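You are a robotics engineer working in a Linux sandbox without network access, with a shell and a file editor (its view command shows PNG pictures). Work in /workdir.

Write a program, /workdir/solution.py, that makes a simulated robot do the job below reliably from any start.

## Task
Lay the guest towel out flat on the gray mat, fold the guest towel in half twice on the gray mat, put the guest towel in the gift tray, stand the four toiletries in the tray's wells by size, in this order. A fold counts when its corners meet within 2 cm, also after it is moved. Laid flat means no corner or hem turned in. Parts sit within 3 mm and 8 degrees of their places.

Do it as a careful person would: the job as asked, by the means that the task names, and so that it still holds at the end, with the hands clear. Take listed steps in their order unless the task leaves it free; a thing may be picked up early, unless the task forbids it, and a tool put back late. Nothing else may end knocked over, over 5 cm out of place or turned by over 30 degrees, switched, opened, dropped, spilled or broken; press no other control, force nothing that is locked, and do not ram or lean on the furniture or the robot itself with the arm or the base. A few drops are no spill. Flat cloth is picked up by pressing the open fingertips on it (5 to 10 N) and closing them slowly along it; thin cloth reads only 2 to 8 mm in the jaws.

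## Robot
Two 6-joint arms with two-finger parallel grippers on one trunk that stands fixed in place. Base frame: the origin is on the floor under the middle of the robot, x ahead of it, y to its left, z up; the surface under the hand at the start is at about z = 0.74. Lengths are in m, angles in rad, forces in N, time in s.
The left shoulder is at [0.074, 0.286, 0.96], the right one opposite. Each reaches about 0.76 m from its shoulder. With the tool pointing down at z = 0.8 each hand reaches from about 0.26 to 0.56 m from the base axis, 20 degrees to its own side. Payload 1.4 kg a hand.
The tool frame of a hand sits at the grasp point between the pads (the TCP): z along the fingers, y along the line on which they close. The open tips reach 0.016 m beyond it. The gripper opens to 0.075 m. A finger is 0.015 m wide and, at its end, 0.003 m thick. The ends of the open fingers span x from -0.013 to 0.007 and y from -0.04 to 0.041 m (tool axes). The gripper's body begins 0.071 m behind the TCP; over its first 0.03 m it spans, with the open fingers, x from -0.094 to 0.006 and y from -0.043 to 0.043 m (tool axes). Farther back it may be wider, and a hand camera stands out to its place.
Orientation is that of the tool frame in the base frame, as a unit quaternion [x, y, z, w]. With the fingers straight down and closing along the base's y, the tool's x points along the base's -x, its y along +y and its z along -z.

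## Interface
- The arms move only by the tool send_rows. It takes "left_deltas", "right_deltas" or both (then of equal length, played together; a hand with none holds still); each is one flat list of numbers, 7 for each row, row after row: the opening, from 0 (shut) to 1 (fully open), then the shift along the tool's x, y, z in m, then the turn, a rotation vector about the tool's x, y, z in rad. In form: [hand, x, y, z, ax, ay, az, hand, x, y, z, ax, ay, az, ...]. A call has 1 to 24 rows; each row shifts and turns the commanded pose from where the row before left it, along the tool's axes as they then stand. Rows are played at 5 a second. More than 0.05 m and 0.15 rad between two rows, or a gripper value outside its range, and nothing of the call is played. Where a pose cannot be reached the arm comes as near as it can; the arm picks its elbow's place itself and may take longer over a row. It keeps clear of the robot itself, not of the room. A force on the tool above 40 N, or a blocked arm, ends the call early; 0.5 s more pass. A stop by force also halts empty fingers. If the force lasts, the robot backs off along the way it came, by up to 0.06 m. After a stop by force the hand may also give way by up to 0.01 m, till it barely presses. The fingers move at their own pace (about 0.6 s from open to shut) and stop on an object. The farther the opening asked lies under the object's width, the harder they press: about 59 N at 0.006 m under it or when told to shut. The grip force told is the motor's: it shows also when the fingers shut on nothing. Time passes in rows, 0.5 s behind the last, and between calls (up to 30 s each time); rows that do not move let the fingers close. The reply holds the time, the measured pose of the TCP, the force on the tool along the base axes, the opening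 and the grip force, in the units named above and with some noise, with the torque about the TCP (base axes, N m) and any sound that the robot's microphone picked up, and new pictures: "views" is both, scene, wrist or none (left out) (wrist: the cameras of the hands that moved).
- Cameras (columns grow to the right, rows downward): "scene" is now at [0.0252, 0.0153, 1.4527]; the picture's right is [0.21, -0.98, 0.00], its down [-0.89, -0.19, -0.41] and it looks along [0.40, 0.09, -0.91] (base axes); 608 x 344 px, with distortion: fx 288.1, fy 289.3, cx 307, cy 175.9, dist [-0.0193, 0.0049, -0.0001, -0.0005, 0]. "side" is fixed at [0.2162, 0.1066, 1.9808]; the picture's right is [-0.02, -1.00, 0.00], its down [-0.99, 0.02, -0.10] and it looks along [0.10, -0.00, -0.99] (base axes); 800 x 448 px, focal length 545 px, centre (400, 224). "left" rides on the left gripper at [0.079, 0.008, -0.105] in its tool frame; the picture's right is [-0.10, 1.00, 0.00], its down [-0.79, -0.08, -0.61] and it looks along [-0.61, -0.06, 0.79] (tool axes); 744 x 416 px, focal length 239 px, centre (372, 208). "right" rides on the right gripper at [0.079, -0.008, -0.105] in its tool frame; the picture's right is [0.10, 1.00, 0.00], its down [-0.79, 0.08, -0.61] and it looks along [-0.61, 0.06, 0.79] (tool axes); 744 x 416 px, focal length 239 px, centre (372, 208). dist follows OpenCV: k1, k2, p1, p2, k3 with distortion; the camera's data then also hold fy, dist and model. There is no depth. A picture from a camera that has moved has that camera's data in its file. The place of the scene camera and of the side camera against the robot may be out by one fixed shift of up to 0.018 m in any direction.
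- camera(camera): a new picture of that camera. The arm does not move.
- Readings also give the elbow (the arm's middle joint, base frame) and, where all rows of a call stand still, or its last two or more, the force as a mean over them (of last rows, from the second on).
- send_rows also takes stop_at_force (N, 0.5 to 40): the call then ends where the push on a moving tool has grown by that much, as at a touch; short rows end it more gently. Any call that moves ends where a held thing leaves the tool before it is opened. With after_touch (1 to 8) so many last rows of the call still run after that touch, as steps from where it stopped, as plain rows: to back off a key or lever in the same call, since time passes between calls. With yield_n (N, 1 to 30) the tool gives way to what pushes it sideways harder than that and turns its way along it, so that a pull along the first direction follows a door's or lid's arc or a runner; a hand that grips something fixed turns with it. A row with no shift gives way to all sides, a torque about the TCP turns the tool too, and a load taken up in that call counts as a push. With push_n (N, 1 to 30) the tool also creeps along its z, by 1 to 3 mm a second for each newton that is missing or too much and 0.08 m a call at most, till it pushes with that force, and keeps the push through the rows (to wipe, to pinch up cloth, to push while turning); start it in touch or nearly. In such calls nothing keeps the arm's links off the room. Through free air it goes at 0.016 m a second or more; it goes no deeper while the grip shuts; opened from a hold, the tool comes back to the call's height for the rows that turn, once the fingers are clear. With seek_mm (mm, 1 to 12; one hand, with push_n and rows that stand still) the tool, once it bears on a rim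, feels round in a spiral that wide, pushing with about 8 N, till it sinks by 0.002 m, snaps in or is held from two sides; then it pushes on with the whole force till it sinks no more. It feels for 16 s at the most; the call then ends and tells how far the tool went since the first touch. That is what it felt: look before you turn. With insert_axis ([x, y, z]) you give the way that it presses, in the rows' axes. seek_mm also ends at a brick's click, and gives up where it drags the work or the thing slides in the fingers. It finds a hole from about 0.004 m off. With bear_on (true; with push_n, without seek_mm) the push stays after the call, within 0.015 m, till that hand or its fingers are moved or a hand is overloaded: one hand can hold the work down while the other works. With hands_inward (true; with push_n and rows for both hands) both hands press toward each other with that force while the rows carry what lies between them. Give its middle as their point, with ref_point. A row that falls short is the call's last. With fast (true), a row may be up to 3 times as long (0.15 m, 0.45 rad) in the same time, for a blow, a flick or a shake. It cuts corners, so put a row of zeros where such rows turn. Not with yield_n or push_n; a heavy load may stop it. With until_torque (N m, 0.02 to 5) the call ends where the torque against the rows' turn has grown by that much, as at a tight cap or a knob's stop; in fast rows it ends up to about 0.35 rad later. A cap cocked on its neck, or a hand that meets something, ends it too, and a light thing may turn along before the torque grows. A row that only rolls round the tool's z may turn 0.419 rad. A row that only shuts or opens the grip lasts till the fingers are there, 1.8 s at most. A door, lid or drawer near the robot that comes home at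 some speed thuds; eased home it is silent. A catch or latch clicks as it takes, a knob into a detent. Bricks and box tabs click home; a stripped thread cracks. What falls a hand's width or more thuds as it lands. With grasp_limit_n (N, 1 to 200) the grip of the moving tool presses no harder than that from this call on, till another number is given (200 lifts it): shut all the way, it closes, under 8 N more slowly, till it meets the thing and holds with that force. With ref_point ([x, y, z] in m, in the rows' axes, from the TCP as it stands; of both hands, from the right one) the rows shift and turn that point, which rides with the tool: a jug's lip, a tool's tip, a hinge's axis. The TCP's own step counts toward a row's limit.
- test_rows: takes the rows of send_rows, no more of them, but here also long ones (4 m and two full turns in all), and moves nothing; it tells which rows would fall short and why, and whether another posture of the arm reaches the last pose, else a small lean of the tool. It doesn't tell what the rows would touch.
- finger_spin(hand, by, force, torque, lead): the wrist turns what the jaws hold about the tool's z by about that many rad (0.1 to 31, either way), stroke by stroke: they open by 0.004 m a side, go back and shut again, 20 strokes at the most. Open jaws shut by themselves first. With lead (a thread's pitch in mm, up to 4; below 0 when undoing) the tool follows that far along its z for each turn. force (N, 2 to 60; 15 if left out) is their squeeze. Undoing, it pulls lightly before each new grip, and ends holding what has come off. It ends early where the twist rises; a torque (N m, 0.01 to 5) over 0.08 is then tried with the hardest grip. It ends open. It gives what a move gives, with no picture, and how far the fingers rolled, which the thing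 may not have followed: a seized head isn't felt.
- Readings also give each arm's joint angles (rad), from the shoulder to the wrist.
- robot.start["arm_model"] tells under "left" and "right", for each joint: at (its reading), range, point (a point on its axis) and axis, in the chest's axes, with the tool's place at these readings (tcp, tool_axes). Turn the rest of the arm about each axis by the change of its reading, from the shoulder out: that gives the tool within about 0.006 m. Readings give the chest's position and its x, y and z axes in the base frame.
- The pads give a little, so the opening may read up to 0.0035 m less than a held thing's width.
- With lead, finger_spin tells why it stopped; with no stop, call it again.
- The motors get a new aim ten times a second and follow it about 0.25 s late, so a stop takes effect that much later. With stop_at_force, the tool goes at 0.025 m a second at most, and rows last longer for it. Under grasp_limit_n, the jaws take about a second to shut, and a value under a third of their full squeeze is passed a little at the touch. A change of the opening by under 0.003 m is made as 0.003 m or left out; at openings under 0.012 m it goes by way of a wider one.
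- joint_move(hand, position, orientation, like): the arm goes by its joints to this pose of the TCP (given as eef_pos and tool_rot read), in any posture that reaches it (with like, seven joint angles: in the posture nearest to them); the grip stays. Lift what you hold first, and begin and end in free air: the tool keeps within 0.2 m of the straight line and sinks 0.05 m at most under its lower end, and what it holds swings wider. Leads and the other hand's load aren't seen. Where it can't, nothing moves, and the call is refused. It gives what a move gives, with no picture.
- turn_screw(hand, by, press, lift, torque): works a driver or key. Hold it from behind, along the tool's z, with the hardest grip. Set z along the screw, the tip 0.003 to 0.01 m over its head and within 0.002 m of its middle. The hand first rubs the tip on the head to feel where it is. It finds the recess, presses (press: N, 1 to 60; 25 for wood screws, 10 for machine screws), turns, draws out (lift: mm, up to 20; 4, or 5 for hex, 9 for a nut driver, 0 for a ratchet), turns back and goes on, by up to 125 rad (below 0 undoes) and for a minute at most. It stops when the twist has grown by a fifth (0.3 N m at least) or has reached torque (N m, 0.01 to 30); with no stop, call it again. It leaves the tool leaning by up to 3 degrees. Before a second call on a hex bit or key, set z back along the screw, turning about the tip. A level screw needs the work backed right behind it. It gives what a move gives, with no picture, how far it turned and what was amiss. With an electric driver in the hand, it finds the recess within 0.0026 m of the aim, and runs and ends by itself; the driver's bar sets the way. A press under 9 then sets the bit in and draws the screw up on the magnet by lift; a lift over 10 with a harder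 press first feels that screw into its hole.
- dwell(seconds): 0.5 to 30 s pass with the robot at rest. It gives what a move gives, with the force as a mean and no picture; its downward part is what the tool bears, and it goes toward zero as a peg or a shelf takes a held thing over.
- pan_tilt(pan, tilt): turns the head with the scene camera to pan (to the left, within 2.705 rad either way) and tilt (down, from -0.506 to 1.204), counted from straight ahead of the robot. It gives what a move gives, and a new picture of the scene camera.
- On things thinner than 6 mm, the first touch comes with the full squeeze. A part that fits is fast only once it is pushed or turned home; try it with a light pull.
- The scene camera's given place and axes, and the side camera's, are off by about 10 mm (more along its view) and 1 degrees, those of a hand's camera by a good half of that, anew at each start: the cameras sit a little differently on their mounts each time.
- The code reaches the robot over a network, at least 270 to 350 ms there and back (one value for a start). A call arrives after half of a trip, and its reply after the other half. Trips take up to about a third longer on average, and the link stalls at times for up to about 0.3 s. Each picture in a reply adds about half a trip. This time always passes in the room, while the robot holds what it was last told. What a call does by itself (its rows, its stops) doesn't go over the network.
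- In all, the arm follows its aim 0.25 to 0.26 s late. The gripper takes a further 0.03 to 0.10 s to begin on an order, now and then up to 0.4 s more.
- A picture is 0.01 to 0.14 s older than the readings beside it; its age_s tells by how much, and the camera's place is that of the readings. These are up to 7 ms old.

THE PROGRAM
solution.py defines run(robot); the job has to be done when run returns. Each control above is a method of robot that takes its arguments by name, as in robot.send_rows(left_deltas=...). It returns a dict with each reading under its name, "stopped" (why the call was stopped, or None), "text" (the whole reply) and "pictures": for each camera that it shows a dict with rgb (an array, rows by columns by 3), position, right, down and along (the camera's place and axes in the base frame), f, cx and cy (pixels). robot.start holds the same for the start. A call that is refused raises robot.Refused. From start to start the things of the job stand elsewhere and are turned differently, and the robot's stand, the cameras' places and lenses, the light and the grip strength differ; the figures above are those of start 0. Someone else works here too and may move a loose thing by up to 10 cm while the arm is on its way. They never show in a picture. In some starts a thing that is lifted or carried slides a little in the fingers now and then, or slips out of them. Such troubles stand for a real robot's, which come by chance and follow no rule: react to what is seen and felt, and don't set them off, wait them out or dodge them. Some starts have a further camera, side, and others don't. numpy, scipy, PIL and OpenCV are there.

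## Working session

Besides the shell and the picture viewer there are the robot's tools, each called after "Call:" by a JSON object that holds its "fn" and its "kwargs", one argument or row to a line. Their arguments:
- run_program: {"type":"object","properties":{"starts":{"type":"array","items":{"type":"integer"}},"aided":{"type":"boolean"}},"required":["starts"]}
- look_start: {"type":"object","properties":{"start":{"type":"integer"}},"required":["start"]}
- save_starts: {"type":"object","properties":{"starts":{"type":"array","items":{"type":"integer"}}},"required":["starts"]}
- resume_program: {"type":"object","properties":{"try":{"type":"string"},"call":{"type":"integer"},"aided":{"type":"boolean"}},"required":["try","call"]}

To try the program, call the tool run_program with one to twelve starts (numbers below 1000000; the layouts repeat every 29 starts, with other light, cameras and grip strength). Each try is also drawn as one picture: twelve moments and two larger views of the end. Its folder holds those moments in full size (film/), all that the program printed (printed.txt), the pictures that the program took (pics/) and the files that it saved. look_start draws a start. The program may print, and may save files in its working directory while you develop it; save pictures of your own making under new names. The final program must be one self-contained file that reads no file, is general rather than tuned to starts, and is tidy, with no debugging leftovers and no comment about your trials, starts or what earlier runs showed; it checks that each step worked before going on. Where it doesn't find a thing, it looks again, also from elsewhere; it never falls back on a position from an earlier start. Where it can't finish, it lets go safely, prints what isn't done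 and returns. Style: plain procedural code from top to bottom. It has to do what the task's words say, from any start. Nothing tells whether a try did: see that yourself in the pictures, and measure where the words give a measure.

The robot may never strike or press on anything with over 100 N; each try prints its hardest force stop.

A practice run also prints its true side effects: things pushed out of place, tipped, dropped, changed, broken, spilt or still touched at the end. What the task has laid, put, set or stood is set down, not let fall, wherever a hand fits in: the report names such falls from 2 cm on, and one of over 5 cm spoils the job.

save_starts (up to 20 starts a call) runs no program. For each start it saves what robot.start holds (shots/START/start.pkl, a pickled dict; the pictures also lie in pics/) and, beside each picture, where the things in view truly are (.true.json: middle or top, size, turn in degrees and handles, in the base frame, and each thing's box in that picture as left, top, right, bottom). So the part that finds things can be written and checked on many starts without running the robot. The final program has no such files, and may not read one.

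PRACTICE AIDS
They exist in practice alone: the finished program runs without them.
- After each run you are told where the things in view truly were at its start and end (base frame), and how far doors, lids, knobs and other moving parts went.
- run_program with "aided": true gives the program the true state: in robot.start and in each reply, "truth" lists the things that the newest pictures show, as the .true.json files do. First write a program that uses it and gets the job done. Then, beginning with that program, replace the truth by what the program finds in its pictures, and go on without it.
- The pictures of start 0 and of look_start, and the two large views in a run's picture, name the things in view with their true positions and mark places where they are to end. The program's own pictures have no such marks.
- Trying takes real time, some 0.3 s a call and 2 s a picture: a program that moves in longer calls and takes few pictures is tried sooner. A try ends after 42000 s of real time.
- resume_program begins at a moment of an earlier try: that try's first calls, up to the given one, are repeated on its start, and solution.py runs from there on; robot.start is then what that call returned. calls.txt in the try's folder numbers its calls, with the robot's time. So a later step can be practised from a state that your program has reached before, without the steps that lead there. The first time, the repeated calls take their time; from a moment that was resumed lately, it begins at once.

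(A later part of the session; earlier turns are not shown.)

```bash
cd /workdir; cat src/i_fold.py
```

```text
# ---------------------------------------------------------------- folding

POISE, MEET, FOUR_LAYERS = 0.028, 0.0185, 0.0125
STRIP_HALF, PACKET_HALF = np.array([0.185, 0.062]), np.array([0.101, 0.07])


def turned_over(grip, corner, outward, inset, flap):
    """The grip as it lays its edge, turned over, on a corner that lies below; so much cloth unrolls from the fingers."""
    end = landing(corner - outward * inset, -grip["inward"], -grip["side"], flap, grip["layers"], MAT_TOP + LAYER * grip["layers"])
    return {**end, "corner": corner, "outward": outward, "tilt": grip["tilt"], "jaw": grip["jaw"] + 0.015}


def follow_edge(hand, end):
    """Shift an edge's place with the hem below it, as the slanted hand's camera has just seen that."""
    corner = edge_near(seen(hand), end["corner"], -end["inward"], end["outward"], MAT_TOP + 0.003)
    log("edge", end["corner"], corner, fingertip(hand))
    tw("hover")
    if corner is not None:
        end.update(spot=end["spot"] + corner - end["corner"], corner=corner)


def follow_corner(hand, end, limit):
    """Shift an edge's place with the corner below it, as the hand's camera has just seen that."""
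    level = end["floor"] + 0.5 * (end["floor"] - MAT_TOP) - 0.002
    corner = corner_near(seen(hand), end["corner"], -end["inward"], end["outward"], level)
    log("far", hand, end["corner"], corner, (fingertip(hand)[:2] - (end["corner"] if corner is None else corner)) @ end["inward"], fingertip(hand)[2] - MAT_TOP)
    if corner is not None and length(corner - end["corner"]) < limit:
        end.update(spot=end["spot"] + corner - end["corner"], corner=corner)


def follow_hem(ends, hands, limit, gap):
    """Let these hands follow their corners, and keep the two places a gap apart, so that the held hem isn't stretched."""
    for hand in hands:
        follow_corner(hand, ends[hand], limit)
    apart = ends["left"]["spot"] - ends["right"]["spot"]
    log("gap", length(apart) - gap)
    for hand, end in ends.items():
        end["spot"] = end["spot"] - SIDE[hand] * unit(apart) * (length(apart) - gap) / 2
    tw("hover")


def lay_on(ends, gap):
    """Line the held hem up with the corners below while the layers still slide on each other, then set it straight down."""
    follow_hem(ends, HANDS, 0.05, gap)
    for hand, end in ends.items():
        fit_turn(hand, end)
    for stop in ((0.034, 0.042, 0.3), (0.006, 0.058, 0.1)):
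        if not carry({h: [hover(end, *stop)] * 3 for h, end in ends.items()}, 0.015, "wrist"):
            return False
        follow_hem(ends, HANDS, 0.018, gap)
    move({h: [clamp_step(end, 0.0, UP * POISE, 3)] for h, end in ends.items()})
    for k in range(3):
        goals = {h: clamp_step(end, 0.0, UP * POISE)[:2] for h, end in ends.items()}
        off = {h: goal for h, goal in goals.items() if not k or length(goal[0] - measured(h)[0]) > 0.003}
        if not off or not correct(off, "wrist"):
            break
        follow_hem(ends, off, 0.018, gap)
    set_down(ends, POISE, 0.035)
    return True


def first_fold(rim):
    """Lift the near hem, which draws the far one within reach, and lay it on that."""
    near_left, near_right, _, _ = corners_of(rim)
    along = unit(near_left - near_right)
    ahead, grips, ends = -left_of(along), {}, {}

    def track_of(grip):
        return [hover(grip, *stop) for stop in ((0.0, 0.03, 0.3), (-0.02, 0.15, 0.2), (0.0, 0.11, 0.0), (0.04, 0.075, -0.3))]
    for hand, corner in (("right", near_right), ("left", near_left)):
        grips[hand] = clamp(corner - SIDE[hand] * along * INSET, ahead, -1, play=0.15)
        steady_tilt(hand, grips[hand], track_of)
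    if not take(grips, rim):
        return False
    gap = length(fingertip("left") - fingertip("right")) - 0.006
    if not carry({h: track_of(grip) + track_of(grip)[-1:] for h, grip in grips.items()}, 0.025, "wrist"):
        return False
    for hand, grip in grips.items():
        outward, flap = SIDE[hand] * along, 0.029 + 0.009 * ramp(grip_width(hand), 0.0025, 0.0029)
        ends[hand] = turned_over(grip, grip["spot"] + ahead * 0.135 + outward * INSET, outward, INSET + SIDE[hand] * 0.003, flap)
    return lay_on(ends, gap)


def slant_for(hand, end, height, slope, most, jaw):
    """The largest cant with which a hand can set an edge down and slip out from under it, and what it then lacks in reach or room."""
    cants = np.arange(most, 0.25, -0.05)
    tip, (yaw, _, tilt) = hover(end, 0.0, height, 0.0)
    axes = grip_axes(np.column_stack([np.full(len(cants), yaw), end["side"] * cants, np.full(len(cants), tilt)]))
    lack = sum(shortfall(hand, tip + at(-end["inward"], slope) * out, axes, jaw) for out in np.linspace(0, way_out(end, slope), 5))
    return cants[lack.argmin()], lack.min()


def second_fold(rim):
    """Lay the strip's left end on its right one. The fingers roll over with it, so that its two layers stay together."""
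    near_moves, _, stays, moves = corners_of(rim)
    along = unit(stays - moves)
    grip = clamp(moves + unit(near_moves - moves) * 0.027, along, -1, 0.05, 2, play=0.15)
    radius, high = (length(stays - moves) - 0.09) / 2, LONG / 2 - 0.045

    def track_of(grip):
        arc = ((0.7, 0.4), (1.1, 0.2), (1.5, 0.0), (1.85, -0.2), (2.15, -0.35))
        return [hover(grip, 0.012, 0.035, 0.5)] + [hover(grip, radius * (1 - np.cos(a)), high * np.sin(a), cant) for a, cant in arc]
    steady_tilt("left", grip, track_of)
    track = track_of(grip)
    if not take({"left": grip}, rim, 5.5) or not carry({"left": track + track[-1:]}, 0.025, "wrist"):
        return False
    end = turned_over(grip, stays, left_of(along), 0.036, 0.049)
    follow_corner("left", end, 0.08)
    end["turn"] = grip["turn"] * [1, 1, 0]
    cant = slant_for("left", end, 0.016, 0.15, 0.95, 0.028)[0]
    if not carry({"left": [hover(end, 0.025, 0.075, 0.45)] * 2}, 0.015, "wrist"):
        return False
    follow_corner("left", end, 0.03)
    if not carry({"left": [hover(end, 0.004, 0.045, cant)] * 2}, 0.015, "wrist"):
        return False
    follow_edge("left", end)
    cant = slant_for("left", end, 0.016, 0.15, cant, 0.028)[0]
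    move({"left": [air_step("left", *hover(end, 0.0, 0.027, cant), rows=3)]})
    for k in range(3):
        goal = air_step("left", *hover(end, 0.0, 0.027, cant))[:2]
        if k and length(goal[0] - measured("left")[0]) < 0.003 or not correct({"left": goal}, "wrist"):
            break
        follow_edge("left", end)
    tw("held2")
    slip_out("left", end, 0.011, 0.15, 0.012)
    return True


# ---------------------------------------------------------------- carrying the folded towel

def packet_grip(make, pose, half, side, floor):
    """A grip on the folded towel's open end; its frame's x runs to that end, and the corners lie to the left."""
    grip = make(from_frame(half - [0, 0.035], pose), -ray(pose[2]), side, 0.06, 4, play=0.1, floor=floor)
    if floor > MAT_TOP:
        grip["jaw"] = grip["depth"] + 0.008
    return {**grip, "pose": pose, "hang": 2 * half[0] - grip["depth"] - 0.01, "cant": 0.75}


def laying_packet(end):
    """The track that brushes the hanging packet down, and slants the fingers so that they can slip out."""
    hang, cant = end["hang"], end["cant"]
    return laying(end, hang, 0.01)[:2] + [hover(end, hang - 0.07, hang - 0.05, 0.7 * cant), hover(end, 0.0, 0.03, cant)]


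def strain(hand, grip):
    """What a grip on all layers costs a hand: it holds them best upright, within easy reach."""
    out = grip["spot"] - arm_base(hand)
    return fit_turn(hand, grip) + 3 * abs(grip["turn"][1]) + 3 * max(length(out) - 0.42, 0) + 0.1 * abs(wrap(grip["yaw"] - heading(out)))


def landing_strain(hand, end):
    """Choose the hand's tilt and cant for laying the packet down and the slope at which it leaves; tells what they cost."""
    options = []
    for tilt in (0.0, 0.12, -0.12, 0.25, -0.25):
        for slope in (0.45, 0.75, 1.1):
            cant, lack = slant_for(hand, {**end, "turn": (end["yaw"], tilt, 0.0)}, 0.02, slope, end["cant"], 0.036)
            options.append((4 * abs(tilt) + 6 * max(0.72 - cant, 0) + 0.6 * (slope - 0.45) + 10 * (lack > 0) + lack, tilt, cant, slope))
    cost, tilt, cant, slope = min(options)
    end.update(turn=np.array([end["yaw"], tilt, 0.0]), cant=cant, slope=slope)
    if cost < 12:
        cost += max(eased(hand, tip, wish, 0.008)[1] for tip, wish in laying_packet(end))
    return cost + 2 * max(length(end["spot"] - arm_base(hand)) - 0.42, 0)


def landings(half, goals, floor):
    """For each hand and each side of its jaws, the cheapest way to lay the packet down at one of the goals."""
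    found = []
    for hand in HANDS:
        for side in (1, -1):
            ends = [packet_grip(landing, goal, half, side, floor) for goal in goals]
            costs = [landing_strain(hand, end) for end in ends]
            found.append((min(costs) + 0.8 * (side < 0), hand, ends[np.argmin(costs)]))
    log("landings", [(round(float(c), 2), h, e["side"], round(float(e["cant"]), 2), round(float(e["pose"][2]), 2)) for c, h, e in found])
    return sorted(found, key=lambda option: option[0])


def plan_carry(pose, half, options):
    """The cheapest way from a pose to one of the landings: its cost, the hand, and the two grips."""
    plans = []
    for cost, hand, end in options:
        grip = packet_grip(clamp, pose, half, end["side"], ground(pose[:2]))
        plans.append((cost + strain(hand, grip), hand, grip, end))
    return min(plans, key=lambda plan: plan[0])


def tray_poses(half):
    """The two ways in which the folded towel can lie in the tray's compartment, with the spare length at its open end.

    They allow for the way it hangs aslant from a grip near its corners."""
    middle = from_frame(COMPARTMENT, state["tray"])
    lead = np.array([0.004 - np.clip(0.107 - half[0], 0, 0.015), -0.011])
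    return [np.append(from_frame(lead, np.append(middle, lie)), lie + 0.05) for lie in state["tray"][2] + np.array([0.5, -0.5]) * np.pi]


def handy_pose(pose, half, options):
    """A pose on the mat, near this one, from which the folded towel goes best to one of the landings, and what that costs."""
    found = [(np.inf, pose)]
    for turned in -np.array([0.5, 0.65, 0.8, 1.0, 1.15]) * np.pi:
        goals = [np.append(spot, state["place"][2] + turned) for spot in from_frame(plan_grid(0.03, (0.08, -0.16), (0.21, 0.15)).reshape(-1, 2), state["place"])]
        edges = np.array([from_frame(box_points([*-half, 0], [*half, 0], (5, 5, 1))[:, :2], goal) for goal in goals])
        free = (room_around(edges).min(1) > 0.035) & (box_distance(in_frame(edges, state["mat"]), MAT).max(1) < -0.01)
        for cost, hand, end in options[:2]:
            grips = [packet_grip(clamp, goal, half, end["side"], MAT_TOP) for goal in np.array(goals)[free]]
            prices = [3 * max(abs(length(grip["spot"] - arm_base(hand)) - 0.355) - 0.045, 0) + 3 * max(0.3 - grip["spot"][0], 0)
                      + length(grip["pose"][:2] - pose[:2]) + 0.1 * abs(wrap(grip["pose"][2] - pose[2])) for grip in grips]
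            found += [(cost + prices[k] + strain(hand, grips[k]), grips[k]["pose"]) for k in np.argsort(prices)[:12:3]]
    log("handy", min(found, key=lambda option: option[0]))
    return min(found, key=lambda option: option[0])[::-1]


def follow_tray(end):
    """Shift a landing in the tray with the tray, if the head's picture shows that it has been moved."""
    before, tray = state["tray"], tray_near(without_load(look("scene")))
    log("tray now", None if tray is None else tray - before)
    if tray is not None and 0.015 < length(tray[:2] - before[:2]) < 0.13 and abs(wrap(tray[2] - before[2])) < 0.5:
        note_tray(tray)
        turned = wrap(tray[2] - before[2])
        end.update(spot=from_frame(in_frame(end["spot"], before), tray), inward=ray(heading(end["inward"]) + turned), turn=end["turn"] + [turned, 0, 0])


def carry_packet(hand, grip, end):
    """Hang the folded towel up by its gripped end, and lay it down as the end grip tells; returns whether it got there.

    It isn't taken to the tray when a layer has left the jaws."""
    tw("nipped")
    hang, (top, wish) = end["hang"], laying_packet(end)[0]
    passed = np.linspace(grip["spot"] + grip["inward"] * 0.8 * hang, top[:2], 20)
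    under = [solid[3] for solid in state["solids"].values() if box_distance(in_frame(passed, solid[0]), solid[1]).min() < 0.13]
    high = max(max(under + [MAT_TOP]) + hang + 0.04, top[2])
    stops = (0.005, 0.04, 0.6), (0.25 * hang, 0.7 * hang, 0.4), (0.7 * hang, hang + 0.02, 0.2), (0.8 * hang, high - grip["floor"], 0.0)
    if not carry({hand: [hover(grip, *stop) for stop in stops]}, 0.03):
        return False
    log("hanging", grip_width(hand))
    if end["floor"] > MAT_TOP and not holding(hand, FOUR_LAYERS):
        return False
    first, places = aimed_angles(hand), sweep(hand, aimed_tip(hand), at(top, high), 4)
    if not carry({hand: [(place, first + (unwound(hand, top, wish) - first) * k / 4) for k, place in enumerate(places)]}, 0.04):
        return False
    if end["floor"] > MAT_TOP:
        follow_tray(end)
    track = laying_packet(end)
    if not carry({hand: track[:1] * 4}, 0.03, DEV_BOTH):
        return False
    tw("over4")
    if not carry({hand: track}, 0.022):
        return False
    settle({hand: air_step(hand, *track[-1])[:2]}, 0.004, 1)
    state["whole"], state["open"] = holding(hand, FOUR_LAYERS), heading(-end["inward"])
    slip_out(hand, end, 0.013, end["slope"], 0.02)
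    return True
```

```bash
cd /workdir; cat src/g_towel.py; cat src/dev.py src/x22.py
```

```text
# ---------------------------------------------------------------- seeing the towel

LONG, SHORT, CLOTH_TOP = 0.376, 0.258, 0.745


def cloth(view):
    glare = (view["rgb"][..., 2] > 245) * (view["yellow"] < -0.04)
    return ramp(np.maximum(-view["yellow"], 2.6 * view["red"] * glare), 0.12, 0.22) * (view["red"] > -0.05) * ~view["hidden"]


def outline(view, centre, size, cell, z=CLOTH_TOP):
    """The rim of the largest patch of cloth around a place, anticlockwise, and which of its points are really seen."""
    grid = plan_grid(cell, centre - size, centre + size)
    pixels = project(view, at(grid, z))
    mask = grown(grown(sample(cloth(view), pixels) > 0.5, 1), -1)
    rims = cv2.findContours(mask.astype(np.uint8), cv2.RETR_EXTERNAL, cv2.CHAIN_APPROX_NONE)[0]
    rim = max(rims, key=cv2.contourArea)[:, 0, ::-1] if rims else []
    if len(rim) * cell < 0.08:
        return None, None
    blind = sample(view["hidden"], pixels, 1.0) > 0
    blind[[0, -1]] = blind[:, [0, -1]] = True
    points, shown = grid[rim[:, 0], rim[:, 1]], ~grown(blind, 3)[rim[:, 0], rim[:, 1]]
    run = np.append(0, np.cumsum(length(np.roll(points, -1, 0) - points)))
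    even = np.searchsorted(run, np.arange(0, run[-1], 0.002)) % len(points)
    points, shown = points[even], shown[even]
    return (points, shown) if area(points) > 0 else (points[::-1], shown[::-1])


def area(rim):
    return 0.5 * (left_of(rim) * np.roll(rim, -1, 0)).sum()


def within(rim, points):
    """How far these places lie inside the rim."""
    return np.array([cv2.pointPolygonTest(rim.astype(np.float32), point, True) for point in points.astype(np.float32).tolist()])


def bends(rim, span):
    """Which way an anticlockwise rim runs on and back from each of its points, and the angle within."""
    onward, back = unit(np.roll(rim, -span, 0) - rim), unit(np.roll(rim, span, 0) - rim)
    return onward, back, np.arctan2((left_of(onward) * back).sum(1), (onward * back).sum(1)) % (2 * np.pi)


def tips(rim, shown):
    """The rim's pointed places: where, their angle, and which way the rim runs on from them and back."""
    span = min(16, len(rim) // 5)
    angle = bends(rim, span)[2]
    sharpest = (angle == ndimage.minimum_filter1d(angle, span, mode="wrap")) & (angle < 2.3) & shown
    found = []
    for k in np.nonzero(sharpest)[0]:
        around = np.roll(rim, span + 2 - k, 0)[:2 * span + 5]
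        on, back = unit(around[-3:].mean(0) - around[span + 5:span + 8].mean(0)), unit(around[:3].mean(0) - around[span - 3:span].mean(0))
        nose = around[span - 3:span + 8]
        found.append(dict(at=nose[np.argmin(nose @ (on + back))], angle=angle[k], index=k, on=on, back=back))
    return found


def towel_outline(thick=0.004):
    """The rim of the towel, which lies so thick, and which of its points are really seen; looks from elsewhere if it has to."""
    for view in other_views():
        rim, shown = outline(view, state["mat"][:2], 0.6, 0.002, MAT_TOP + thick)
        if rim is not None:
            state["view"], floor = view, ground(rim.mean(0))
            return (rim, shown) if floor == MAT_TOP else outline(view, state["mat"][:2], 0.6, 0.002, floor + thick)
    raise LookupError("the towel is not to be seen")


def drift(view, rim, spot, size, z=CLOTH_TOP):
    """How far a hand camera sees the cloth around a spot shifted from this rim; None where they don't match."""
    near, shown = outline(view, spot, size + 0.03, 0.0015, z)
    near = [] if near is None else near[shown & (length(near - spot) < size)]
    if len(near) < 15:
        return None
    tree, shift = cKDTree(np.vstack([rim, (rim + np.roll(rim, 1, 0)) / 2])), np.zeros(2)
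    for cell, blur in ((0.003, 0.005), (0.0005, 0.003)):
        shifts = shift + plan_grid(cell, [-6 * cell] * 2, [6.5 * cell] * 2).reshape(-1, 2)
        match = np.exp(-0.5 * (tree.query(near - shifts[:, None])[0] / blur) ** 2).mean(1)
        shift = shifts[np.argmax(match - (length(shifts) / 0.05) ** 2)]
    return shift if match.max() > 0.35 else None


def bow(rim, a, b):
    """How far the rim strays from the straight line between two of its points."""
    first, last = (np.argmin(length(rim - p)) for p in (a, b))
    between = np.roll(rim, -first, 0)[:(last - first) % len(rim) + 1]
    return np.abs((between - a) @ left_of(unit(b - a))).max()


def line_strength(view, rim, a, b):
    """How clearly a picture shows an edge on the cloth that runs about from one place to another."""
    line, across = np.linspace(0.9 * a + 0.1 * b, 0.2 * a + 0.8 * b, 60), left_of(unit(b - a))
    line = line[within(rim, line) > 0.012]
    if len(line) < 12:
        return 0.0
    offsets = np.linspace(*plan_grid(0.002, (-0.02, -0.02), (0.021, 0.021)).reshape(-1, 2).T, len(line)).T[..., None]
    one, middle, other = (sample(view["light"], project(view, at(line + across * (offsets + d), CLOTH_TOP))) for d in (-0.004, 0, 0.004))
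    return max(np.abs(np.median(one - other, 1)).max(), np.median(one + other - 2 * middle, 1).max())


def corners_of(rim):
    """Where the sides of a four-sided rim meet: near left, near right, far right, far left."""
    angle = wrap(np.radians(cv2.minAreaRect(rim.astype(np.float32))[2]), np.pi / 2)
    corners = []
    for k in np.argmax(rim @ ray(angle + np.pi * np.array([0.75, 1.25, 1.75, 0.25])).T, 0):
        around = np.roll(rim, -k, 0)
        sides = [cv2.fitLine(part.astype(np.float32), cv2.DIST_L2, 0, 1e-4, 1e-4)[:, 0] for part in (around[7:35], around[-34:-6])]
        normals = np.array([left_of(side[:2]) for side in sides])
        square = abs(np.linalg.det(normals)) > 0.7
        corners.append(np.linalg.solve(normals, [n @ side[2:] for n, side in zip(normals, sides)]) if square else rim[k])
    return np.array(corners, float)


def unevenness(rim, shown, size):
    """How far the rim is from a rectangle of this size (ahead, sideways); 1 is the limit."""
    corners = corners_of(rim)
    after = np.roll(corners, -1, 0)
    sides = length(after - corners) - np.tile(size[::-1] - 0.007, 2)
    diagonals = length(corners[:2] - corners[2:]) - length(size - 0.007)
    cut = cKDTree(rim).query(corners)[0]
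    bows = [bow(rim, a, b) for a, b in zip(corners, after)]
    return np.array([np.abs(sides).max() / 0.015, np.abs(diagonals).max() / 0.018, cut.max() / 0.0088, max(bows) / 0.016, 2.0 * (~shown).any()])


def corner_near(view, guess, ahead, outward, z):
    """Where a hand camera sees the corner that points ahead and outward, near a guess; None if it doesn't."""
    rim, shown = outline(view, guess, 0.09, 0.0015, z)
    if rim is None or not shown.any():
        return None
    a, b = ((rim[shown] - guess) @ np.column_stack([ahead, outward])).T
    tip = np.argmax(a + 0.6 * b)
    hem = a[(np.abs(b - b[tip] + 0.025) < 0.017) & (np.abs(a - a[tip]) < 0.012)]
    side = b[(np.abs(a - a[tip] + 0.017) < 0.01) & (np.abs(b - b[tip]) < 0.01)]
    return guess + ahead * np.median(hem) + outward * np.median(side) if min(len(hem), len(side)) > 3 else None


def edge_near(view, guess, ahead, outward, z):
    """Like corner_near, for a corner that is hidden: by the hem that runs up to it."""
    rim, shown = outline(view, guess - outward * 0.04, 0.09, 0.0015, z)
    a, b = ((rim[shown] - guess) @ np.column_stack([ahead, outward])).T if rim is not None else np.zeros((2, 0))
    on = (np.abs(a) < 0.035) & (np.abs(b + 0.047) < 0.035)
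    if on.sum() < 12:
        return None
    a, b = a[on], b[on]
    slope = ((a - a.mean()) * (b - b.mean())).sum() / (((b - b.mean()) ** 2).sum() + 0.002)
    return guess + ahead * np.median(a - slope * b)


def packet_pose(rim, expected):
    """The middle and heading of a four-sided rim, the heading nearest to an expected one, and half its length and width."""
    angle = expected + wrap(np.radians(cv2.minAreaRect(rim.astype(np.float32))[2]) - expected, np.pi / 2)
    low, high = np.percentile(in_frame(rim, np.array([0.0, 0.0, angle])), [2, 98], axis=0)
    return np.append(from_frame((low + high) / 2, np.array([0.0, 0.0, angle])), angle), (high - low) / 2


def steps_along(light):
    """How sharply a picture changes from row to row, along the straight piece that shows it best."""
    v, u = np.meshgrid(np.arange(-14, 15), np.arange(-14, 15))
    found = []
    for slope in np.linspace(-0.6, 0.6, 11):
        across, along = u * np.cos(slope) + v * np.sin(slope), v * np.cos(slope) - u * np.sin(slope)
        odd = across * np.exp(-0.5 * (across / 1.2) ** 2 - 0.5 * (along / 6) ** 2)
        found.append(np.abs(cv2.filter2D(light, -1, (2 * odd / np.abs(odd).sum()).astype(np.float32))))
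    return np.max(found, 0)


def corner_stack(view, guess, axes, z):
    """The top layer's corner and those that stick out from under it, along two outward axes, and how smooth the top is.

    None if the picture doesn't show them."""
    cell = 0.00075
    grid = plan_grid(cell, (-0.085, -0.085), (0.04, 0.04))
    pixels = project(view, at(guess + grid @ axes, z))
    on, blind = grown(grown(sample(cloth(view), pixels) > 0.5, 2), -2), sample(view["hidden"], pixels, 1.0) > 0
    if blind[length(grid + 0.008) < 0.02].any() or on.mean() < 0.15:
        return None
    light = sample(view["light"], pixels)
    steps = steps_along(light), steps_along(light.T.copy()).T
    strength = np.maximum(*steps)
    limit = max(0.012, 3 * np.percentile(strength[on], 25))
    labels = ndimage.label(grown(on & (strength < limit), -1))[0]
    top = labels == 1 + np.bincount(labels[(grid < -0.025).all(-1)], minlength=2)[1:].argmax()
    i, j = np.unravel_index(np.argmax(np.where(top, grid.sum(-1), -1)), top.shape)
    runs = steps[0][i:, max(j - 4, 0):j + 1].mean(1), steps[1][max(i - 4, 0):i + 1, j:].mean(0)
    corner = grid[i, j] + cell * np.array([np.argmax((run > limit) & (run >= np.roll(run, -1))) for run in runs])
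    inner = (np.abs(grid - corner + 0.028) < 0.02).all(-1) & ~grown(blind, 8)
    rim = max(cv2.findContours(grown(grown(on, -1), 1).astype(np.uint8), cv2.RETR_EXTERNAL, cv2.CHAIN_APPROX_NONE)[0], key=len)
    rim = grid[rim[:, 0, 1], rim[:, 0, 0]]
    rim = rim if area(rim) > 0 else rim[::-1]
    onward, back, angle = bends(rim, 7)
    sharp = (angle == ndimage.minimum_filter1d(angle, 7, mode="wrap")) & (angle < 2.15) & ((onward + back).max(1) < 0.2)
    outer = np.vstack([rim[sharp & (rim > -0.045).all(1)], rim[np.argmax(rim.sum(1))]])
    return np.vstack([corner + [0.0012, 0.0], outer - 0.001]), top[inner].sum() / max(inner.sum(), 300)


def widest(points):
    return length(points[:, None] - points).max()


def peek_at_stack(corner, axes, z):
    """Look down on stacked corners with a hand's camera; returns what corner_stack tells, or None."""
    middle, options = corner - 0.01 * axes.sum(0), []
    for hand in [h for h in HANDS if length(middle - arm_base(h)) < 0.68]:
        for extra, eye in ((0.0, (0.02, 0.02, 0.16)), (0.5, (0.02, 0.02, 0.19)), (0.6, (-0.01, 0.03, 0.17)), (0.6, (0.03, -0.01, 0.17))):
            goal, cost = peek_pose(hand, at(middle + eye[:2] @ axes, z + eye[2]), at(middle, z))
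            options.append((cost + extra + 2 * length(middle - arm_base(hand)) + 0.3 * (hand == "right"), hand, goal))
    for cost, hand, goal in sorted(options, key=lambda option: option[0])[:4]:
        park([other for other in HANDS if other != hand])
        if cost < 12 and travel({hand: goal}, JAW, "wrist"):
            found = corner_stack(seen(hand), corner, axes, z)
            dev_stack(found, corner, axes, cost)
            if found:
                return found
    return None

# ---- DEV
import os, pickle, time as _time
np.set_printoptions(precision=4,suppress=True,linewidth=200)
def startno(): return int(os.getcwd().split('start')[-1].split('_')[0])
def log(*a):
    with open('log.txt','a') as f: print(f"[{state['reply']['time_s']:.0f}]" if state else '',*a,file=f)
class Spy:
    def __init__(s,robot):
        os.makedirs('pics',exist_ok=True); s.r=robot; s.start=robot.start; s.Refused=robot.Refused; s.seen=set(os.listdir('pics')); s.n=0; s.t0=_time.time(); s.truth=robot.start.get('truth'); s.known={}; s.note(s.truth)
        s.rec('start',{},robot.start,sorted(f for f in s.seen if f.endswith('png')))
    def note(s,t):
        for th in (t if isinstance(t,list) else t['things']) if t else []:
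            if 'centre' in th: s.known[th['name']]=th
    def rec(s,name,kw,r,files):
        d={k:v for k,v in r.items() if k!='pictures'}
        d['pictures']={c:{k:v for k,v in p.items() if k!='rgb'} for c,p in (r.get('pictures') or {}).items()}
        with open('trace.pkl','ab') as f: pickle.dump(dict(n=s.n,call=name,kw=kw,reply=d,files=files,real=_time.time()-s.t0,aim=dict(state.get('aim',{})),mount=dict(state.get('mount',{})),st={k:state.get(k) for k in ('error','head','cast','mat','mount','tray','solids','things')}),f)
    def __getattr__(s,name):
        fn=getattr(s.r,name)
        def call(**kw):
            r=fn(**kw); s.n+=1
            now=set(os.listdir('pics')); files=sorted(f for f in now-s.seen if f.endswith('png')); s.seen=now
            s.rec(name,kw,r,files)
            if r.get('truth'): s.truth=r['truth']; s.note(s.truth)
            hs=[h for h in HANDS if h+'_deltas' in kw]
            with open('log.txt','a') as f:
                print(f"  #{s.n} t={r.get('time_s')} real={_time.time()-s.t0:.0f} {name}",{k:(len(v)//7 if 'deltas' in k else v) for k,v in kw.items()},
                  *[f"{h[0]} {r[h+'_eef_pos']} F{r[h+'_ft_force']} w{r[h+'_grip_width']} g{r[h+'_finger_force']}" for h in hs if h+'_eef_pos' in r],(r.get('stopped') or '')[:90],['NOTE '+l[:170] for l in r['text'].split('\n') if 'out of reach' in l or 'leant' in l or 'sound' in l or 'thud' in l] or '',files,file=f)
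            return r
        return call
def true_thing(name): return state['robot'].known.get(name)
def tw(tag=''):
    T=true_thing('guest towel')
    if T is None: log(tag,'no towel'); return state.get('T')
    c=np.array(T['own_corners']); state['T']=c
    log(tag,'TOWEL',c.tolist(),'open',T['lies_open'],'top',T['top_z'],'edges',np.round(np.linalg.norm(c-np.roll(c,-1,0),axis=1),3),'diag',np.round(np.linalg.norm(c[:2]-c[2:],axis=1),3))
    return c
def truth_solids():
    t,b=true_thing('gift tray'),true_thing('black prep board')
    if t: state['tray']=np.array([*t['centre'][:2],np.radians(t['yaw'])]); state['solids'].update(tray_solids(state['tray']))
    state['solids']['board']=(np.array([*b['centre'][:2],np.radians(b['yaw']+90)]) if b else state['mat']+[-0.01,-0.28,0],BOARD_HALF,0,BOARD_TOP)
    for k in ['hand cream pot','bath salts tube','rose oil vial','balm stick']:
        t=true_thing(k)
        if t: state['solids'][k]=(np.array([*t['centre'][:2],0]),np.zeros(2),max(t['size'][:2])/2,t['foot_top_z'][1])
def next_job():
    import json,fcntl
    with open('/workdir/tmp/queue.json','r+') as f:
        fcntl.flock(f,fcntl.LOCK_EX); q=json.load(f); job=q.pop(0); f.seek(0); f.truncate(); json.dump(q,f)
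    return job
def restore(run):
    t=state['reply']['time_s']; tr=[]
    with open(f'/workdir/runs/{run}/trace.pkl','rb') as f:
        while True:
            try: tr.append(pickle.load(f))
            except EOFError: break
    k=min(range(len(tr)-1),key=lambda k:abs((tr[k]['reply'].get('time_s') or -9)-t))
    state.update({a:b for a,b in tr[k+1]['st'].items() if b is not None}); state['aim']=tr[k+1]['aim']
    state['sent']={h:reading_for(h,*state['aim'][h]) for h in HANDS}
    state['jaw']={h:(0.0 if grip_width(h)<0.015 else min(grip_width(h),JAW)) for h in HANDS}
    for e in tr[:k+1]: state['robot'].note(e['reply'].get('truth'))
    log('restored',run,tr[k]['n'],t,tr[k]['reply']['time_s'])
def play(legs,**k):
    return move({h:[l[h] for l in legs] for h in legs[0]},**k)
NAMES={'pot':'hand cream pot','tube':'bath salts tube','vial':'rose oil vial','balm':'balm stick'}
def off_truth(name,foot,axes):
    t=true_thing(NAMES[name])
    return 'no truth' if t is None else f"off {np.round((foot+axes[:,2]*TOILETRIES[name][4]/2-t['centre'])*1000,1)} tilt {np.degrees(np.arccos(min(axes[2,2],1))):.0f}/{t['tilt']}"
def truth_in_well(name):
    t,y=true_thing(NAMES[name]),true_thing('gift tray')
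    if t is None or y is None: return 'no truth'
    return f"TRUE {np.round((t['centre'][:2]-from_frame([WELL_LINE,WELLS[name][0]],np.array([*y['centre'][:2],np.radians(y['yaw'])])))*1000,1)} z {t['foot_top_z'][0]} tilt {t['tilt']}"
def true_pair(a,b):
    if state.get('T') is None: return '??'
    return ''.join('ABCD'[d.argmin()] if d.min()<0.02 else '-' for d in [length(state['T'][:,:2]-p) for p in (a,b)])
def dev_late(): return state['reply']['time_s']>state.get('late',1e9)

DEV_VIEWS,DEV_SCENE,DEV_BOTH=None,None,None
END=1900
def now(): return state['reply']['time_s']
def fake(): return 'fake' in os.getcwd()
def spent(): return 1.01*(now()>END)
def dev_strip(): tw('fold1')
def dev_stack(found,corner,axes,cost): tw('peek'); log('stack',None if found is None else (np.round(corner+found[0]@axes,4).tolist(),round(float(found[1]),2)),axes.tolist(),round(cost,2))
real_look_around,job=look_around,run
def look_around():
    if fake(): survey(); truth_solids(); return True
    ok=real_look_around(); log('survey',ok,state.get('mat'),state.get('tray'),true_thing('gift tray'),state['solids'].get('board')); state['late']=END+150
    return ok
if 'fake' in os.getcwd():
    def take_stock(s): return s
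def run(robot):
    try: job(Spy(robot))
    except Exception:
        import traceback; log('ERROR',traceback.format_exc()); print(traceback.format_exc()[-300:])
if fake(): FOUR_LAYERS=0.001
```

```bash
cd /workdir; sed -n 1,330p src/h_cloth.py
```

```text
# ---------------------------------------------------------------- gripping cloth

DEPTH, INSET, LAYER = 0.026, 0.02, 0.0036
DICE = np.random.default_rng(0)
TURNS = np.stack(np.meshgrid(np.linspace(-1, 1, 9), np.arange(-18, 19) * 0.05, [0, 0.2, 0.45]), -1).reshape(-1, 3)


def clamp(edge_at, inward, side, depth=DEPTH, layers=1, play=0.3, floor=MAT_TOP):
    """A grip on an edge: one fingertip pins the cloth, on this side of the yaw, and the other scoops the edge up."""
    rise = LAYER * layers
    return dict(spot=edge_at + inward * depth, inward=inward, side=side, depth=depth, layers=layers, rise=rise, floor=floor,
                yaw=heading(inward) - side * np.pi / 2, tilt=0.0, play=play, kind="clamp", jaw=min(depth + 0.01 + 0.6 * rise, JAW))


def landing(edge_at, inward, side, depth=DEPTH, layers=1, floor=MAT_TOP, play=0.3):
    """A grip as it sets its edge down: only the pinning fingertip touches."""
    return {**clamp(edge_at, inward, side, depth, layers, play, floor), "kind": "landing"}


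def nip(outer, inward, side, jaw, floor):
    """A grip on all four layers from above: both fingertips draw them up into a ridge."""
    return {**clamp(outer, inward, side, jaw / 2, 4, 0.1, floor), "kind": "nip", "jaw": jaw}


def clamp_pose(grip, jaw, yaw, tilt, lean):
    """The fingertips' middle and the hand's angles when a grip has closed to this opening."""
    jaw = jaw * (grip["kind"] != "nip")
    cant = {"clamp": np.arcsin(grip["rise"] / max(jaw, 0.008 + 1.1 * grip["rise"])), "landing": -0.12, "nip": 0.0}[grip["kind"]] - lean
    place = grip["spot"] - grip["side"] * left_of(ray(yaw)) * jaw * np.cos(cant)[..., None] / 2
    height = grip["floor"] + grip["rise"] - jaw * np.sin(cant) / 2 + 0.005 * np.abs(np.sin(tilt))
    return at(place, height), np.stack([yaw, grip["side"] * cant, tilt], -1)


def clamp_step(grip, jaw, shift, rows=1):
    tip, angles = clamp_pose(grip, max(jaw, 0.004 + grip["rise"]), *grip["turn"])
    return tip_step(tip + shift, grip_axes(angles), jaw, rows)


def fit_turn(hand, grip):
    """Choose the yaw, tilt and lean that reach and room allow for a grip; returns their cost."""
    def lack_of(turns):
        lack = 0.0
        for jaw in (grip["jaw"], 0.004 + grip["rise"]):
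            tip, angles = clamp_pose(grip, jaw, *turns.T)
            axes = grip_axes(angles)
            pressed = tip - axes[..., 2] * TIP - UP * 0.006
            lack = lack + shortfall(hand, tip, axes, jaw) + np.maximum(0.5 - reach_margin(hand, pressed, axes) / 0.09, 0)
        return lack
    allowed = ((TURNS[:, 2] == 0) | (grip["kind"] == "landing")) & (np.abs(TURNS[:, 1]) < (0.31 if grip["layers"] > 2 else 1))
    changes = TURNS[allowed] * [grip["play"], 1, 1] - [0, grip["tilt"], 0]
    options = changes + [grip["yaw"], grip["tilt"], 0]
    grip["turn"], cost = cheapest(options, length(changes * [2, 1, 0.8]), lack_of)
    return cost


def holding(hand, least=0.0008):
    return state["jaw"][hand] == 0 and grip_width(hand) > least


def press(hand, force, rows, highest):
    """Let the fingertips sink till they bear on what is under them, which is hardly higher than this."""
    down = {"insert_axis": (-state["aim"][hand][1][2]).tolist()} if abs(aimed_angles(hand)[2]) > 0.15 else {}
    for _ in range(3):
        move({hand: [step(rows=rows)]}, push_n=force, **down)
        if fingertip(hand)[2] < highest:
            break
    for _ in range(4):
        if state["reply"][hand + "_ft_force"][2] < 5:
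            move({hand: [step(state["aim"][hand][0] - UP * 0.003), step(rows=2)]})


def lift_off(hand):
    move({hand: [step(state["aim"][hand][0] + UP * 0.02, rows=2), air_step(hand, aimed_tip(hand) + UP * 0.07, aimed_angles(hand), rows=2)]})


def slide(spot, shift, spin=0.0):
    """Press on the cloth with the open fingertips and push it along, turning it about them; returns whether they got there."""
    options, level = [], ground(spot) + 0.004
    for hand in HANDS:
        wish = np.array([(bearing(hand, spot) + bearing(hand, spot + shift) - spin) / 2, 0.0, 0.0])
        angles, cost = eased(hand, at(spot, level), wish, JAW)
        last, more = eased(hand, at(spot + shift, level), angles + [spin, 0, 0], JAW)
        options.append((cost + more + 3 * (abs(angles[1]) + abs(last[1])) + length(spot - arm_base(hand)), hand, angles, last))
    cost, hand, angles, last = min(options, key=lambda option: option[0])
    log("slide", hand, round(cost, 2), spot, shift, spin, angles, last)
    park([other for other in HANDS if other != hand])
    if cost > 16 or not travel({hand: (at(spot, level + 0.055), angles)}, JAW):
        return False
    move({hand: [tip_step(at(spot, level + 0.03), grip_axes(angles), rows=3)]})
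    press(hand, 6.5, 12, level + 0.018)
    log("pressed", fingertip(hand)[2] - level)
    there = move({hand: [tip_step(aimed_tip(hand) + at(shift, 0.0), grip_axes(last)), step(rows=2)]}, 0.012, push_n=6.5)
    lift_off(hand)
    return there


def take(grips, rim, squeeze=200):
    """Grip the cloth where it lies as the rim tells, scooping deeper with each try; returns whether the hands hold it."""
    park([h for h in HANDS if h not in grips and not holding(h)])
    for least in (0.0022, 0.0016, 0.0012):
        if max(fit_turn(h, grip) for h, grip in grips.items()) > 14:
            return False
        poses = {h: clamp_pose(grip, grip["jaw"], *grip["turn"]) for h, grip in grips.items()}
        if not travel({h: (tip + UP * 0.06, angles) for h, (tip, angles) in poses.items()}, JAW, "wrist"):
            return False
        shifts, over, closing = {}, {}, {}
        for hand, grip in grips.items():
            stack = grip["floor"] + grip["rise"] - ground(grip["spot"])
            shifts[hand] = drift(seen(hand), rim, grip["spot"], 0.06 + 4 * stack, grip["floor"] + grip["rise"])
            log("drift", hand, shifts[hand], grip["turn"], grip["spot"])
            if shifts[hand] is None or fit_turn(hand, {**grip, "spot": grip["spot"] + shifts[hand]}) > 16:
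                return False
            over[hand] = clamp_step(grip, grip["jaw"], at(shifts[hand], 0.007 + 0.65 * stack), 3)
        if not move({h: [leg] for h, leg in over.items()}):
            return False
        settle({h: leg[:2] for h, leg in over.items()}, 0.002, 2)
        for hand, grip in grips.items():
            level = grip["floor"] + grip["rise"]
            press(hand, 6.5, 8 + int((level - ground(grip["spot"])) / 0.004), level + 0.02)
            tip, angles = poses[hand]
            log("down", hand, fingertip(hand) - tip - at(shifts[hand], 0.0), grip_angles(measured(hand)[1]), state["reply"][hand + "_ft_force"])
            out = tip[:2] - arm_base(hand)
            ease = 0.001 - 0.002 * ramp(length(out), 0.22, 0.32) + 0.0015 * (state["reply"][hand + "_ft_force"][2] > 18)
            sunk = aimed_tip(hand) - tip + at(-0.008 * ray(angles[0]) * np.sin(angles[2]), ease)
            give = UP * 0.0025 * (grip["layers"] > 2 and length(out) < 0.38) * np.sin(angles[0] - heading(out)) ** 2
            closing[hand] = [clamp_step(grip, jaw, sunk + give * ramp(-jaw, -0.05, -0.024))
                             for jaw in np.arange(grip["jaw"], 0.0085 + grip["rise"], -0.004)]
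            closing[hand] += [clamp_step(grip, 0.0, sunk + give + UP * 0.0003 * k) for k in range(4)]
        if grip["kind"] == "nip":
            move({hand: [step(jaw=0.026, rows=8)]}, push_n=8.0, grasp_limit_n=200)
            move({hand: [step(jaw=0.0, rows=3), step(rows=3)]}, views=DEV_VIEWS, grasp_limit_n=squeeze)
        else:
            for part, limit in ((slice(-4), 200), (slice(-4, None), squeeze)):
                move({h: legs[part] for h, legs in closing.items()}, grasp_limit_n=limit)
                if grip["layers"] > 2 and "force" in (state["reply"]["stopped"] or ""):
                    if grip_width(hand) < 0.034:
                        break
                    lift_off(hand)
                    return False
        for hand, grip in grips.items():
            if state["jaw"][hand] > 0 or state["reply"][hand + "_finger_force"] < min(25, 0.6 * squeeze):
                move({hand: [step(jaw=0.0), step(rows=2)]}, grasp_limit_n=squeeze)
                log("squeeze", state["reply"][hand + "_finger_force"])
            log("closed", hand, fingertip(hand) - clamp_pose(grip, 0.004 + grip["rise"], *grip["turn"])[0] - at(shifts[hand], 0.0), grip_width(hand), state["reply"][hand + "_ft_force"])
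            if holding(hand, least):
                grip["spot"] = grip["spot"] + shifts[hand]
            else:
                move({hand: [step(jaw=grip["jaw"], rows=4)]})
                grip["rise"] += 0.0018
        grips = {h: grip for h, grip in grips.items() if not holding(h)}
        if not grips:
            return True
    return False


def carry(tracks, speed=0.035, views=None):
    """Lead gripping hands along their tracks (fingertip place and wished angles); returns whether they still hold."""
    paths, before = {h: [] for h in tracks}, {h: (aimed_tip(h), aimed_angles(h)) for h in tracks}
    for stops in zip(*tracks.values()):
        after = {h: (tip, unwound(h, tip, wish)) for h, (tip, wish) in zip(tracks, stops)}
        count = 1 + int(max(length(after[h][0] - before[h][0]) for h in tracks) / (2.01 * speed + 0.02))
        for hand in tracks:
            paths[hand] += [air_step(hand, *(a + (b - a) * k / count for a, b in zip(before[hand], after[hand])))
                            for k in range(1, count + 1)]
        before = after
    return move(paths, speed, views) and all(holding(h) for h in tracks)


def hover(grip, back, height, cant):
    """A track's stop over a grip's place, so far toward the cloth's body, with the fingers leaning that way."""
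    yaw, tilt, lean = grip["turn"]
    return at(grip["spot"] + grip["inward"] * back, grip["floor"] + height), (yaw, grip["side"] * (cant - 1.5 * lean), tilt)


def laying(grip, hang, drag):
    """The track that brushes hanging cloth down, so that it lies flat behind its edge when that has come to a grip's place."""
    stops = [(hang + drag + 0.01, hang + 0.04, 0.15), (hang + drag - 0.025, hang, 0.25),
             (hang + drag - 0.08, hang - 0.045, 0.3), (0.025, 0.028 + grip["rise"], 0.3)]
    return [hover(grip, *stop) for stop in stops]


def steady_tilt(hand, grip, track_of):
    """Give a grip the tilt that also serves the track that goes with it; returns what the two cost."""
    fit_turn(hand, grip)
    grip["tilt"] = grip["turn"][1]
    for tip, (yaw, cant, _) in track_of(grip):
        grip["tilt"] = eased(hand, tip, (yaw, cant, grip["tilt"]), 0.008)[0][2]
    cost = fit_turn(hand, grip)
    return cost + 0.5 * abs(grip["turn"][1]) + max(eased(hand, tip, wish, 0.008)[1] for tip, wish in track_of(grip))


def poise(grips, height=0.012):
    """Bring the held edges to rest so high over their places, in the posture in which they are set down."""
    over = {h: clamp_step(grip, 0.0, UP * height, 2) for h, grip in grips.items()}
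    move({h: [leg] for h, leg in over.items()})
    settle({h: leg[:2] for h, leg in over.items()})


def set_down(grips, height=0.012, brush=0.0):
    """From their poise: pin the held edges, let them unroll, brush over them so far, and lift the hands off."""
    paths = {}
    for hand, grip in grips.items():
        (aim_p, aim_R), (p, R, _, _) = state["aim"][hand], clamp_step(grip, 0.0, UP * height)
        log("set", hand, measured(hand)[0] - p, grip["spot"], grip["turn"])
        off, twist = aim_p - p + UP * (0.001 * max(state["reply"][hand + "_ft_force"][2] - 18, 0) - 0.002), aim_R @ R.T
        legs = [clamp_step(grip, 0.0, off, 4)]
        legs += [clamp_step(grip, jaw, off) for jaw in np.linspace(0.008 + grip["rise"], grip["jaw"], 8)]
        legs += [clamp_step(grip, grip["jaw"], off + UP * z, 2) for z in (0.0, 0.024)]
        tip, angles = clamp_pose(grip, grip["jaw"], *grip["turn"])
        tip = tip + off - at(grip["inward"] * brush, 0.0)
        paths[hand] = [step(p, twist @ R, jaw, rows) for p, R, jaw, rows in legs]
        paths[hand] += [air_step(hand, tip + UP * z, angles, grip["jaw"], rows)
                        for z, rows in ((0.024, 1 + int(brush / 0.01)), (0.04, 2), (0.07, 2))]
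    move(paths)


def way_out(end, slope):
    """How far fingers that rise at a slope have to go back till the edge that they held has slid off."""
    return (end["depth"] + 0.028) / np.hypot(1, slope)


def slip_out(hand, end, drop, slope, widen):
    """Lower the slanted fingers so far, raise the upper one, and draw them out from under the edge that they hold."""
    p, R = state["aim"][hand]
    log("slip", fingertip(hand) - at(end["spot"], end["floor"]), grip_angles(measured(hand)[1]), grip_width(hand))
    jaw = max(grip_width(hand) + widen, 0.028)
    loose = p - UP * drop + R[:, 1] * np.sign(R[2, 1]) * (jaw - grip_width(hand)) / 2
    move({hand: [step(p - UP * drop, rows=3), step(loose, jaw=jaw, rows=3), step(rows=2)]}, views=DEV_VIEWS)
    tw("opened")
    p = loose + at(-end["inward"], slope) * way_out(end, slope)
    move({hand: [step(p, rows=9), air_step(hand, p + R[:, 2] * TIP + UP * 0.05, aimed_angles(hand) * [1, 0.5, 1], jaw + 0.02, 3)]})


def stroke(hand, start, end, height):
    """Draw the trailing fingertips from one place to another, just above the cloth, which pushes humps out of it."""
    lying = landing(end, unit(start - end), 1 if np.cos(heading(end - start) + np.pi / 2 - bearing(hand, end)) > 0 else -1, 0.0)
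    lying["turn"] = np.array([lying["yaw"], 0.0, 0.0])
    run = length(start - end)
    if travel({hand: hover(lying, run, height + 0.035, 0.3)}, 0.008):
        over = air_step(hand, *hover(lying, run, height + 0.008, 0.3), rows=3)
        move({hand: [over]})
        settle({hand: over[:2]})
        move({hand: [air_step(hand, *hover(lying, back, height, 0.3), rows=2) for back in np.linspace(run, 0, 5)]})
        log("stroked", fingertip(hand)[2] - MAT_TOP)
        move({hand: [air_step(hand, *hover(lying, 0.0, height + 0.05, 0.15))]})


def open_hands(hands):
    for hand in hands:
        if min(state["jaw"][hand], grip_width(hand)) < 0.033:
            move({hand: [air_step(hand, aimed_tip(hand) + UP * z, aimed_angles(hand), 0.045, 4) for z in (0.007, 0.06)]})


def let_go():
    """Trail whatever cloth the hands hold down onto the mat, and open them."""
    held = [h for h in HANDS if holding(h) and aimed_tip(h)[2] > 0.82]
    open_hands([h for h in HANDS if h not in held])
    if held:
        park([h for h in HANDS if h not in held])
        first = {"left": 0.15 if len(held) > 1 else -0.03, "right": -0.15 if len(held) > 1 else -0.08}
        carry({h: [(at(from_frame(stop, state["place"]), z), aimed_angles(h) * [1, 0, 0])
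                   for stop, z in (([0.14, first[h]], 0.95), ([0.02, SIDE[h] * 0.15], 0.77))] for h in held})
        open_hands(held)


# ---------------------------------------------------------------- laying the towel flat

def room_around(points):
    """How far these places on the mat are from all that stands on it."""
    return np.min([box_distance(in_frame(points, pose), half) - rounding for pose, half, rounding, _ in state["solids"].values()], 0)


def stays_up(rim, shifts):
    """Whether the towel's middle keeps clear of the mat's near edge, where the table ends, if all of it is shifted so far."""
    return in_frame(rim.mean(0) + shifts, state["mat"])[..., 0] > 0.05 - MAT[0]


def work_place():
    """Where the flat towel lies best for both hands: the middle of its near hem, and the heading across it."""
    mat, options = state["mat"], []
    near, edges = max(0.014 - MAT[0], 0.255 - mat[0]), box_points([0, -LONG / 2, 0], [SHORT, LONG / 2, 0], (9, 9, 1))[:, :2]
    places = np.array([np.append(from_frame([near, v], mat), mat[2]) for v in np.arange(-0.15, MAT[1] - LONG / 2 - 0.02, 0.01)])
    rooms = np.array([room_around(from_frame(edges, place)).min() for place in places])
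    for k in np.nonzero(rooms >= min(0.025, rooms.max()))[0][:8]:
        place = places[k]
        grip = clamp(from_frame([0.0, INSET - LONG / 2], place), ray(place[2]), -1)
        far = turned_over(grip, from_frame([SHORT / 2 + 0.022, -LONG / 2], place), -left_of(ray(mat[2])), INSET + 0.01, DEPTH)
        cost = fit_turn("right", grip) + fit_turn("right", far)
        cost += fit_turn("left", clamp(from_frame([0.09, -LONG / 2], place), left_of(ray(mat[2])), 1, 0.035, 2, 0.15))
        options.append(cost - 8 * min(rooms[k], 0.045) + 2 * place[1])
    log("place", np.round(options, 2))
    return places[rooms >= min(0.025, rooms.max())][np.argmin(options)]


def depths(rim, cell=0.015):
    """Places on the cloth, and how far within its rim they lie."""
    spots = plan_grid(cell, rim.min(0), rim.max(0)).reshape(-1, 2)
    depth = within(rim, spots)
    return spots[depth > 0], depth[depth > 0]


def fetch(rim):
    """Take the towel by a ridge in its middle, lift it clear of everything and hold it over the work place."""
    spots, depth = depths(rim)
    walls, options = clearance(at(spots, FLOOR + 0.009)), []
    unfit = 2 * (walls < 0.009) * (0.04 - walls) - np.minimum(depth, 0.035) + 0.1 * length(spots - rim.mean(0))
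    for spot in spots[np.argsort(unfit)[:6]]:
        for hand in HANDS:
            for inward in ray(bearing(hand, spot) + np.array([0.5, 0.25, 0.75]) * np.pi):
                grip = nip(spot - inward * 0.025, inward, 1, 0.05, ground(spot))
                options.append((fit_turn(hand, grip) + length(spot - arm_base(hand)) + DICE.random(), hand, grip))
    _, hand, grip = min(options, key=lambda option: option[0])
    log("fetch", hand, grip["spot"])
    if take({hand: grip}, rim) and grip_width(hand) < 0.024:
        top, yaw = from_frame([0.14, -0.06], state["place"]), aimed_angles(hand)[0]
        stops = (grip["spot"], 0.08), (grip["spot"], 0.25), (0.8 * grip["spot"] + 0.2 * top, 0.38), (top, 0.38)
        carry({hand: [(at(xy, MAT_TOP + z), (yaw, 0.0, 3.2 * max(z - 0.11, 0))) for xy, z in stops]}, 0.03)


def corner_clamp(tip, onward, side, inset=INSET, depth=DEPTH):
    """A grip on the hem that runs on from a tip, or on the one that runs back from it."""
    along = tip["on"] if onward else tip["back"]
    grip = clamp(tip["at"] + along * inset, left_of(along) * (1 if onward else -1), side, depth, play=0.45)
    return {**grip, "inset": inset, "corner": tip["at"], "onward": onward}


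def free_corner(rim, shown, place, pull, chance):
    """A grip for the left hand on what looks most like a free corner; chance varies the choice.
```

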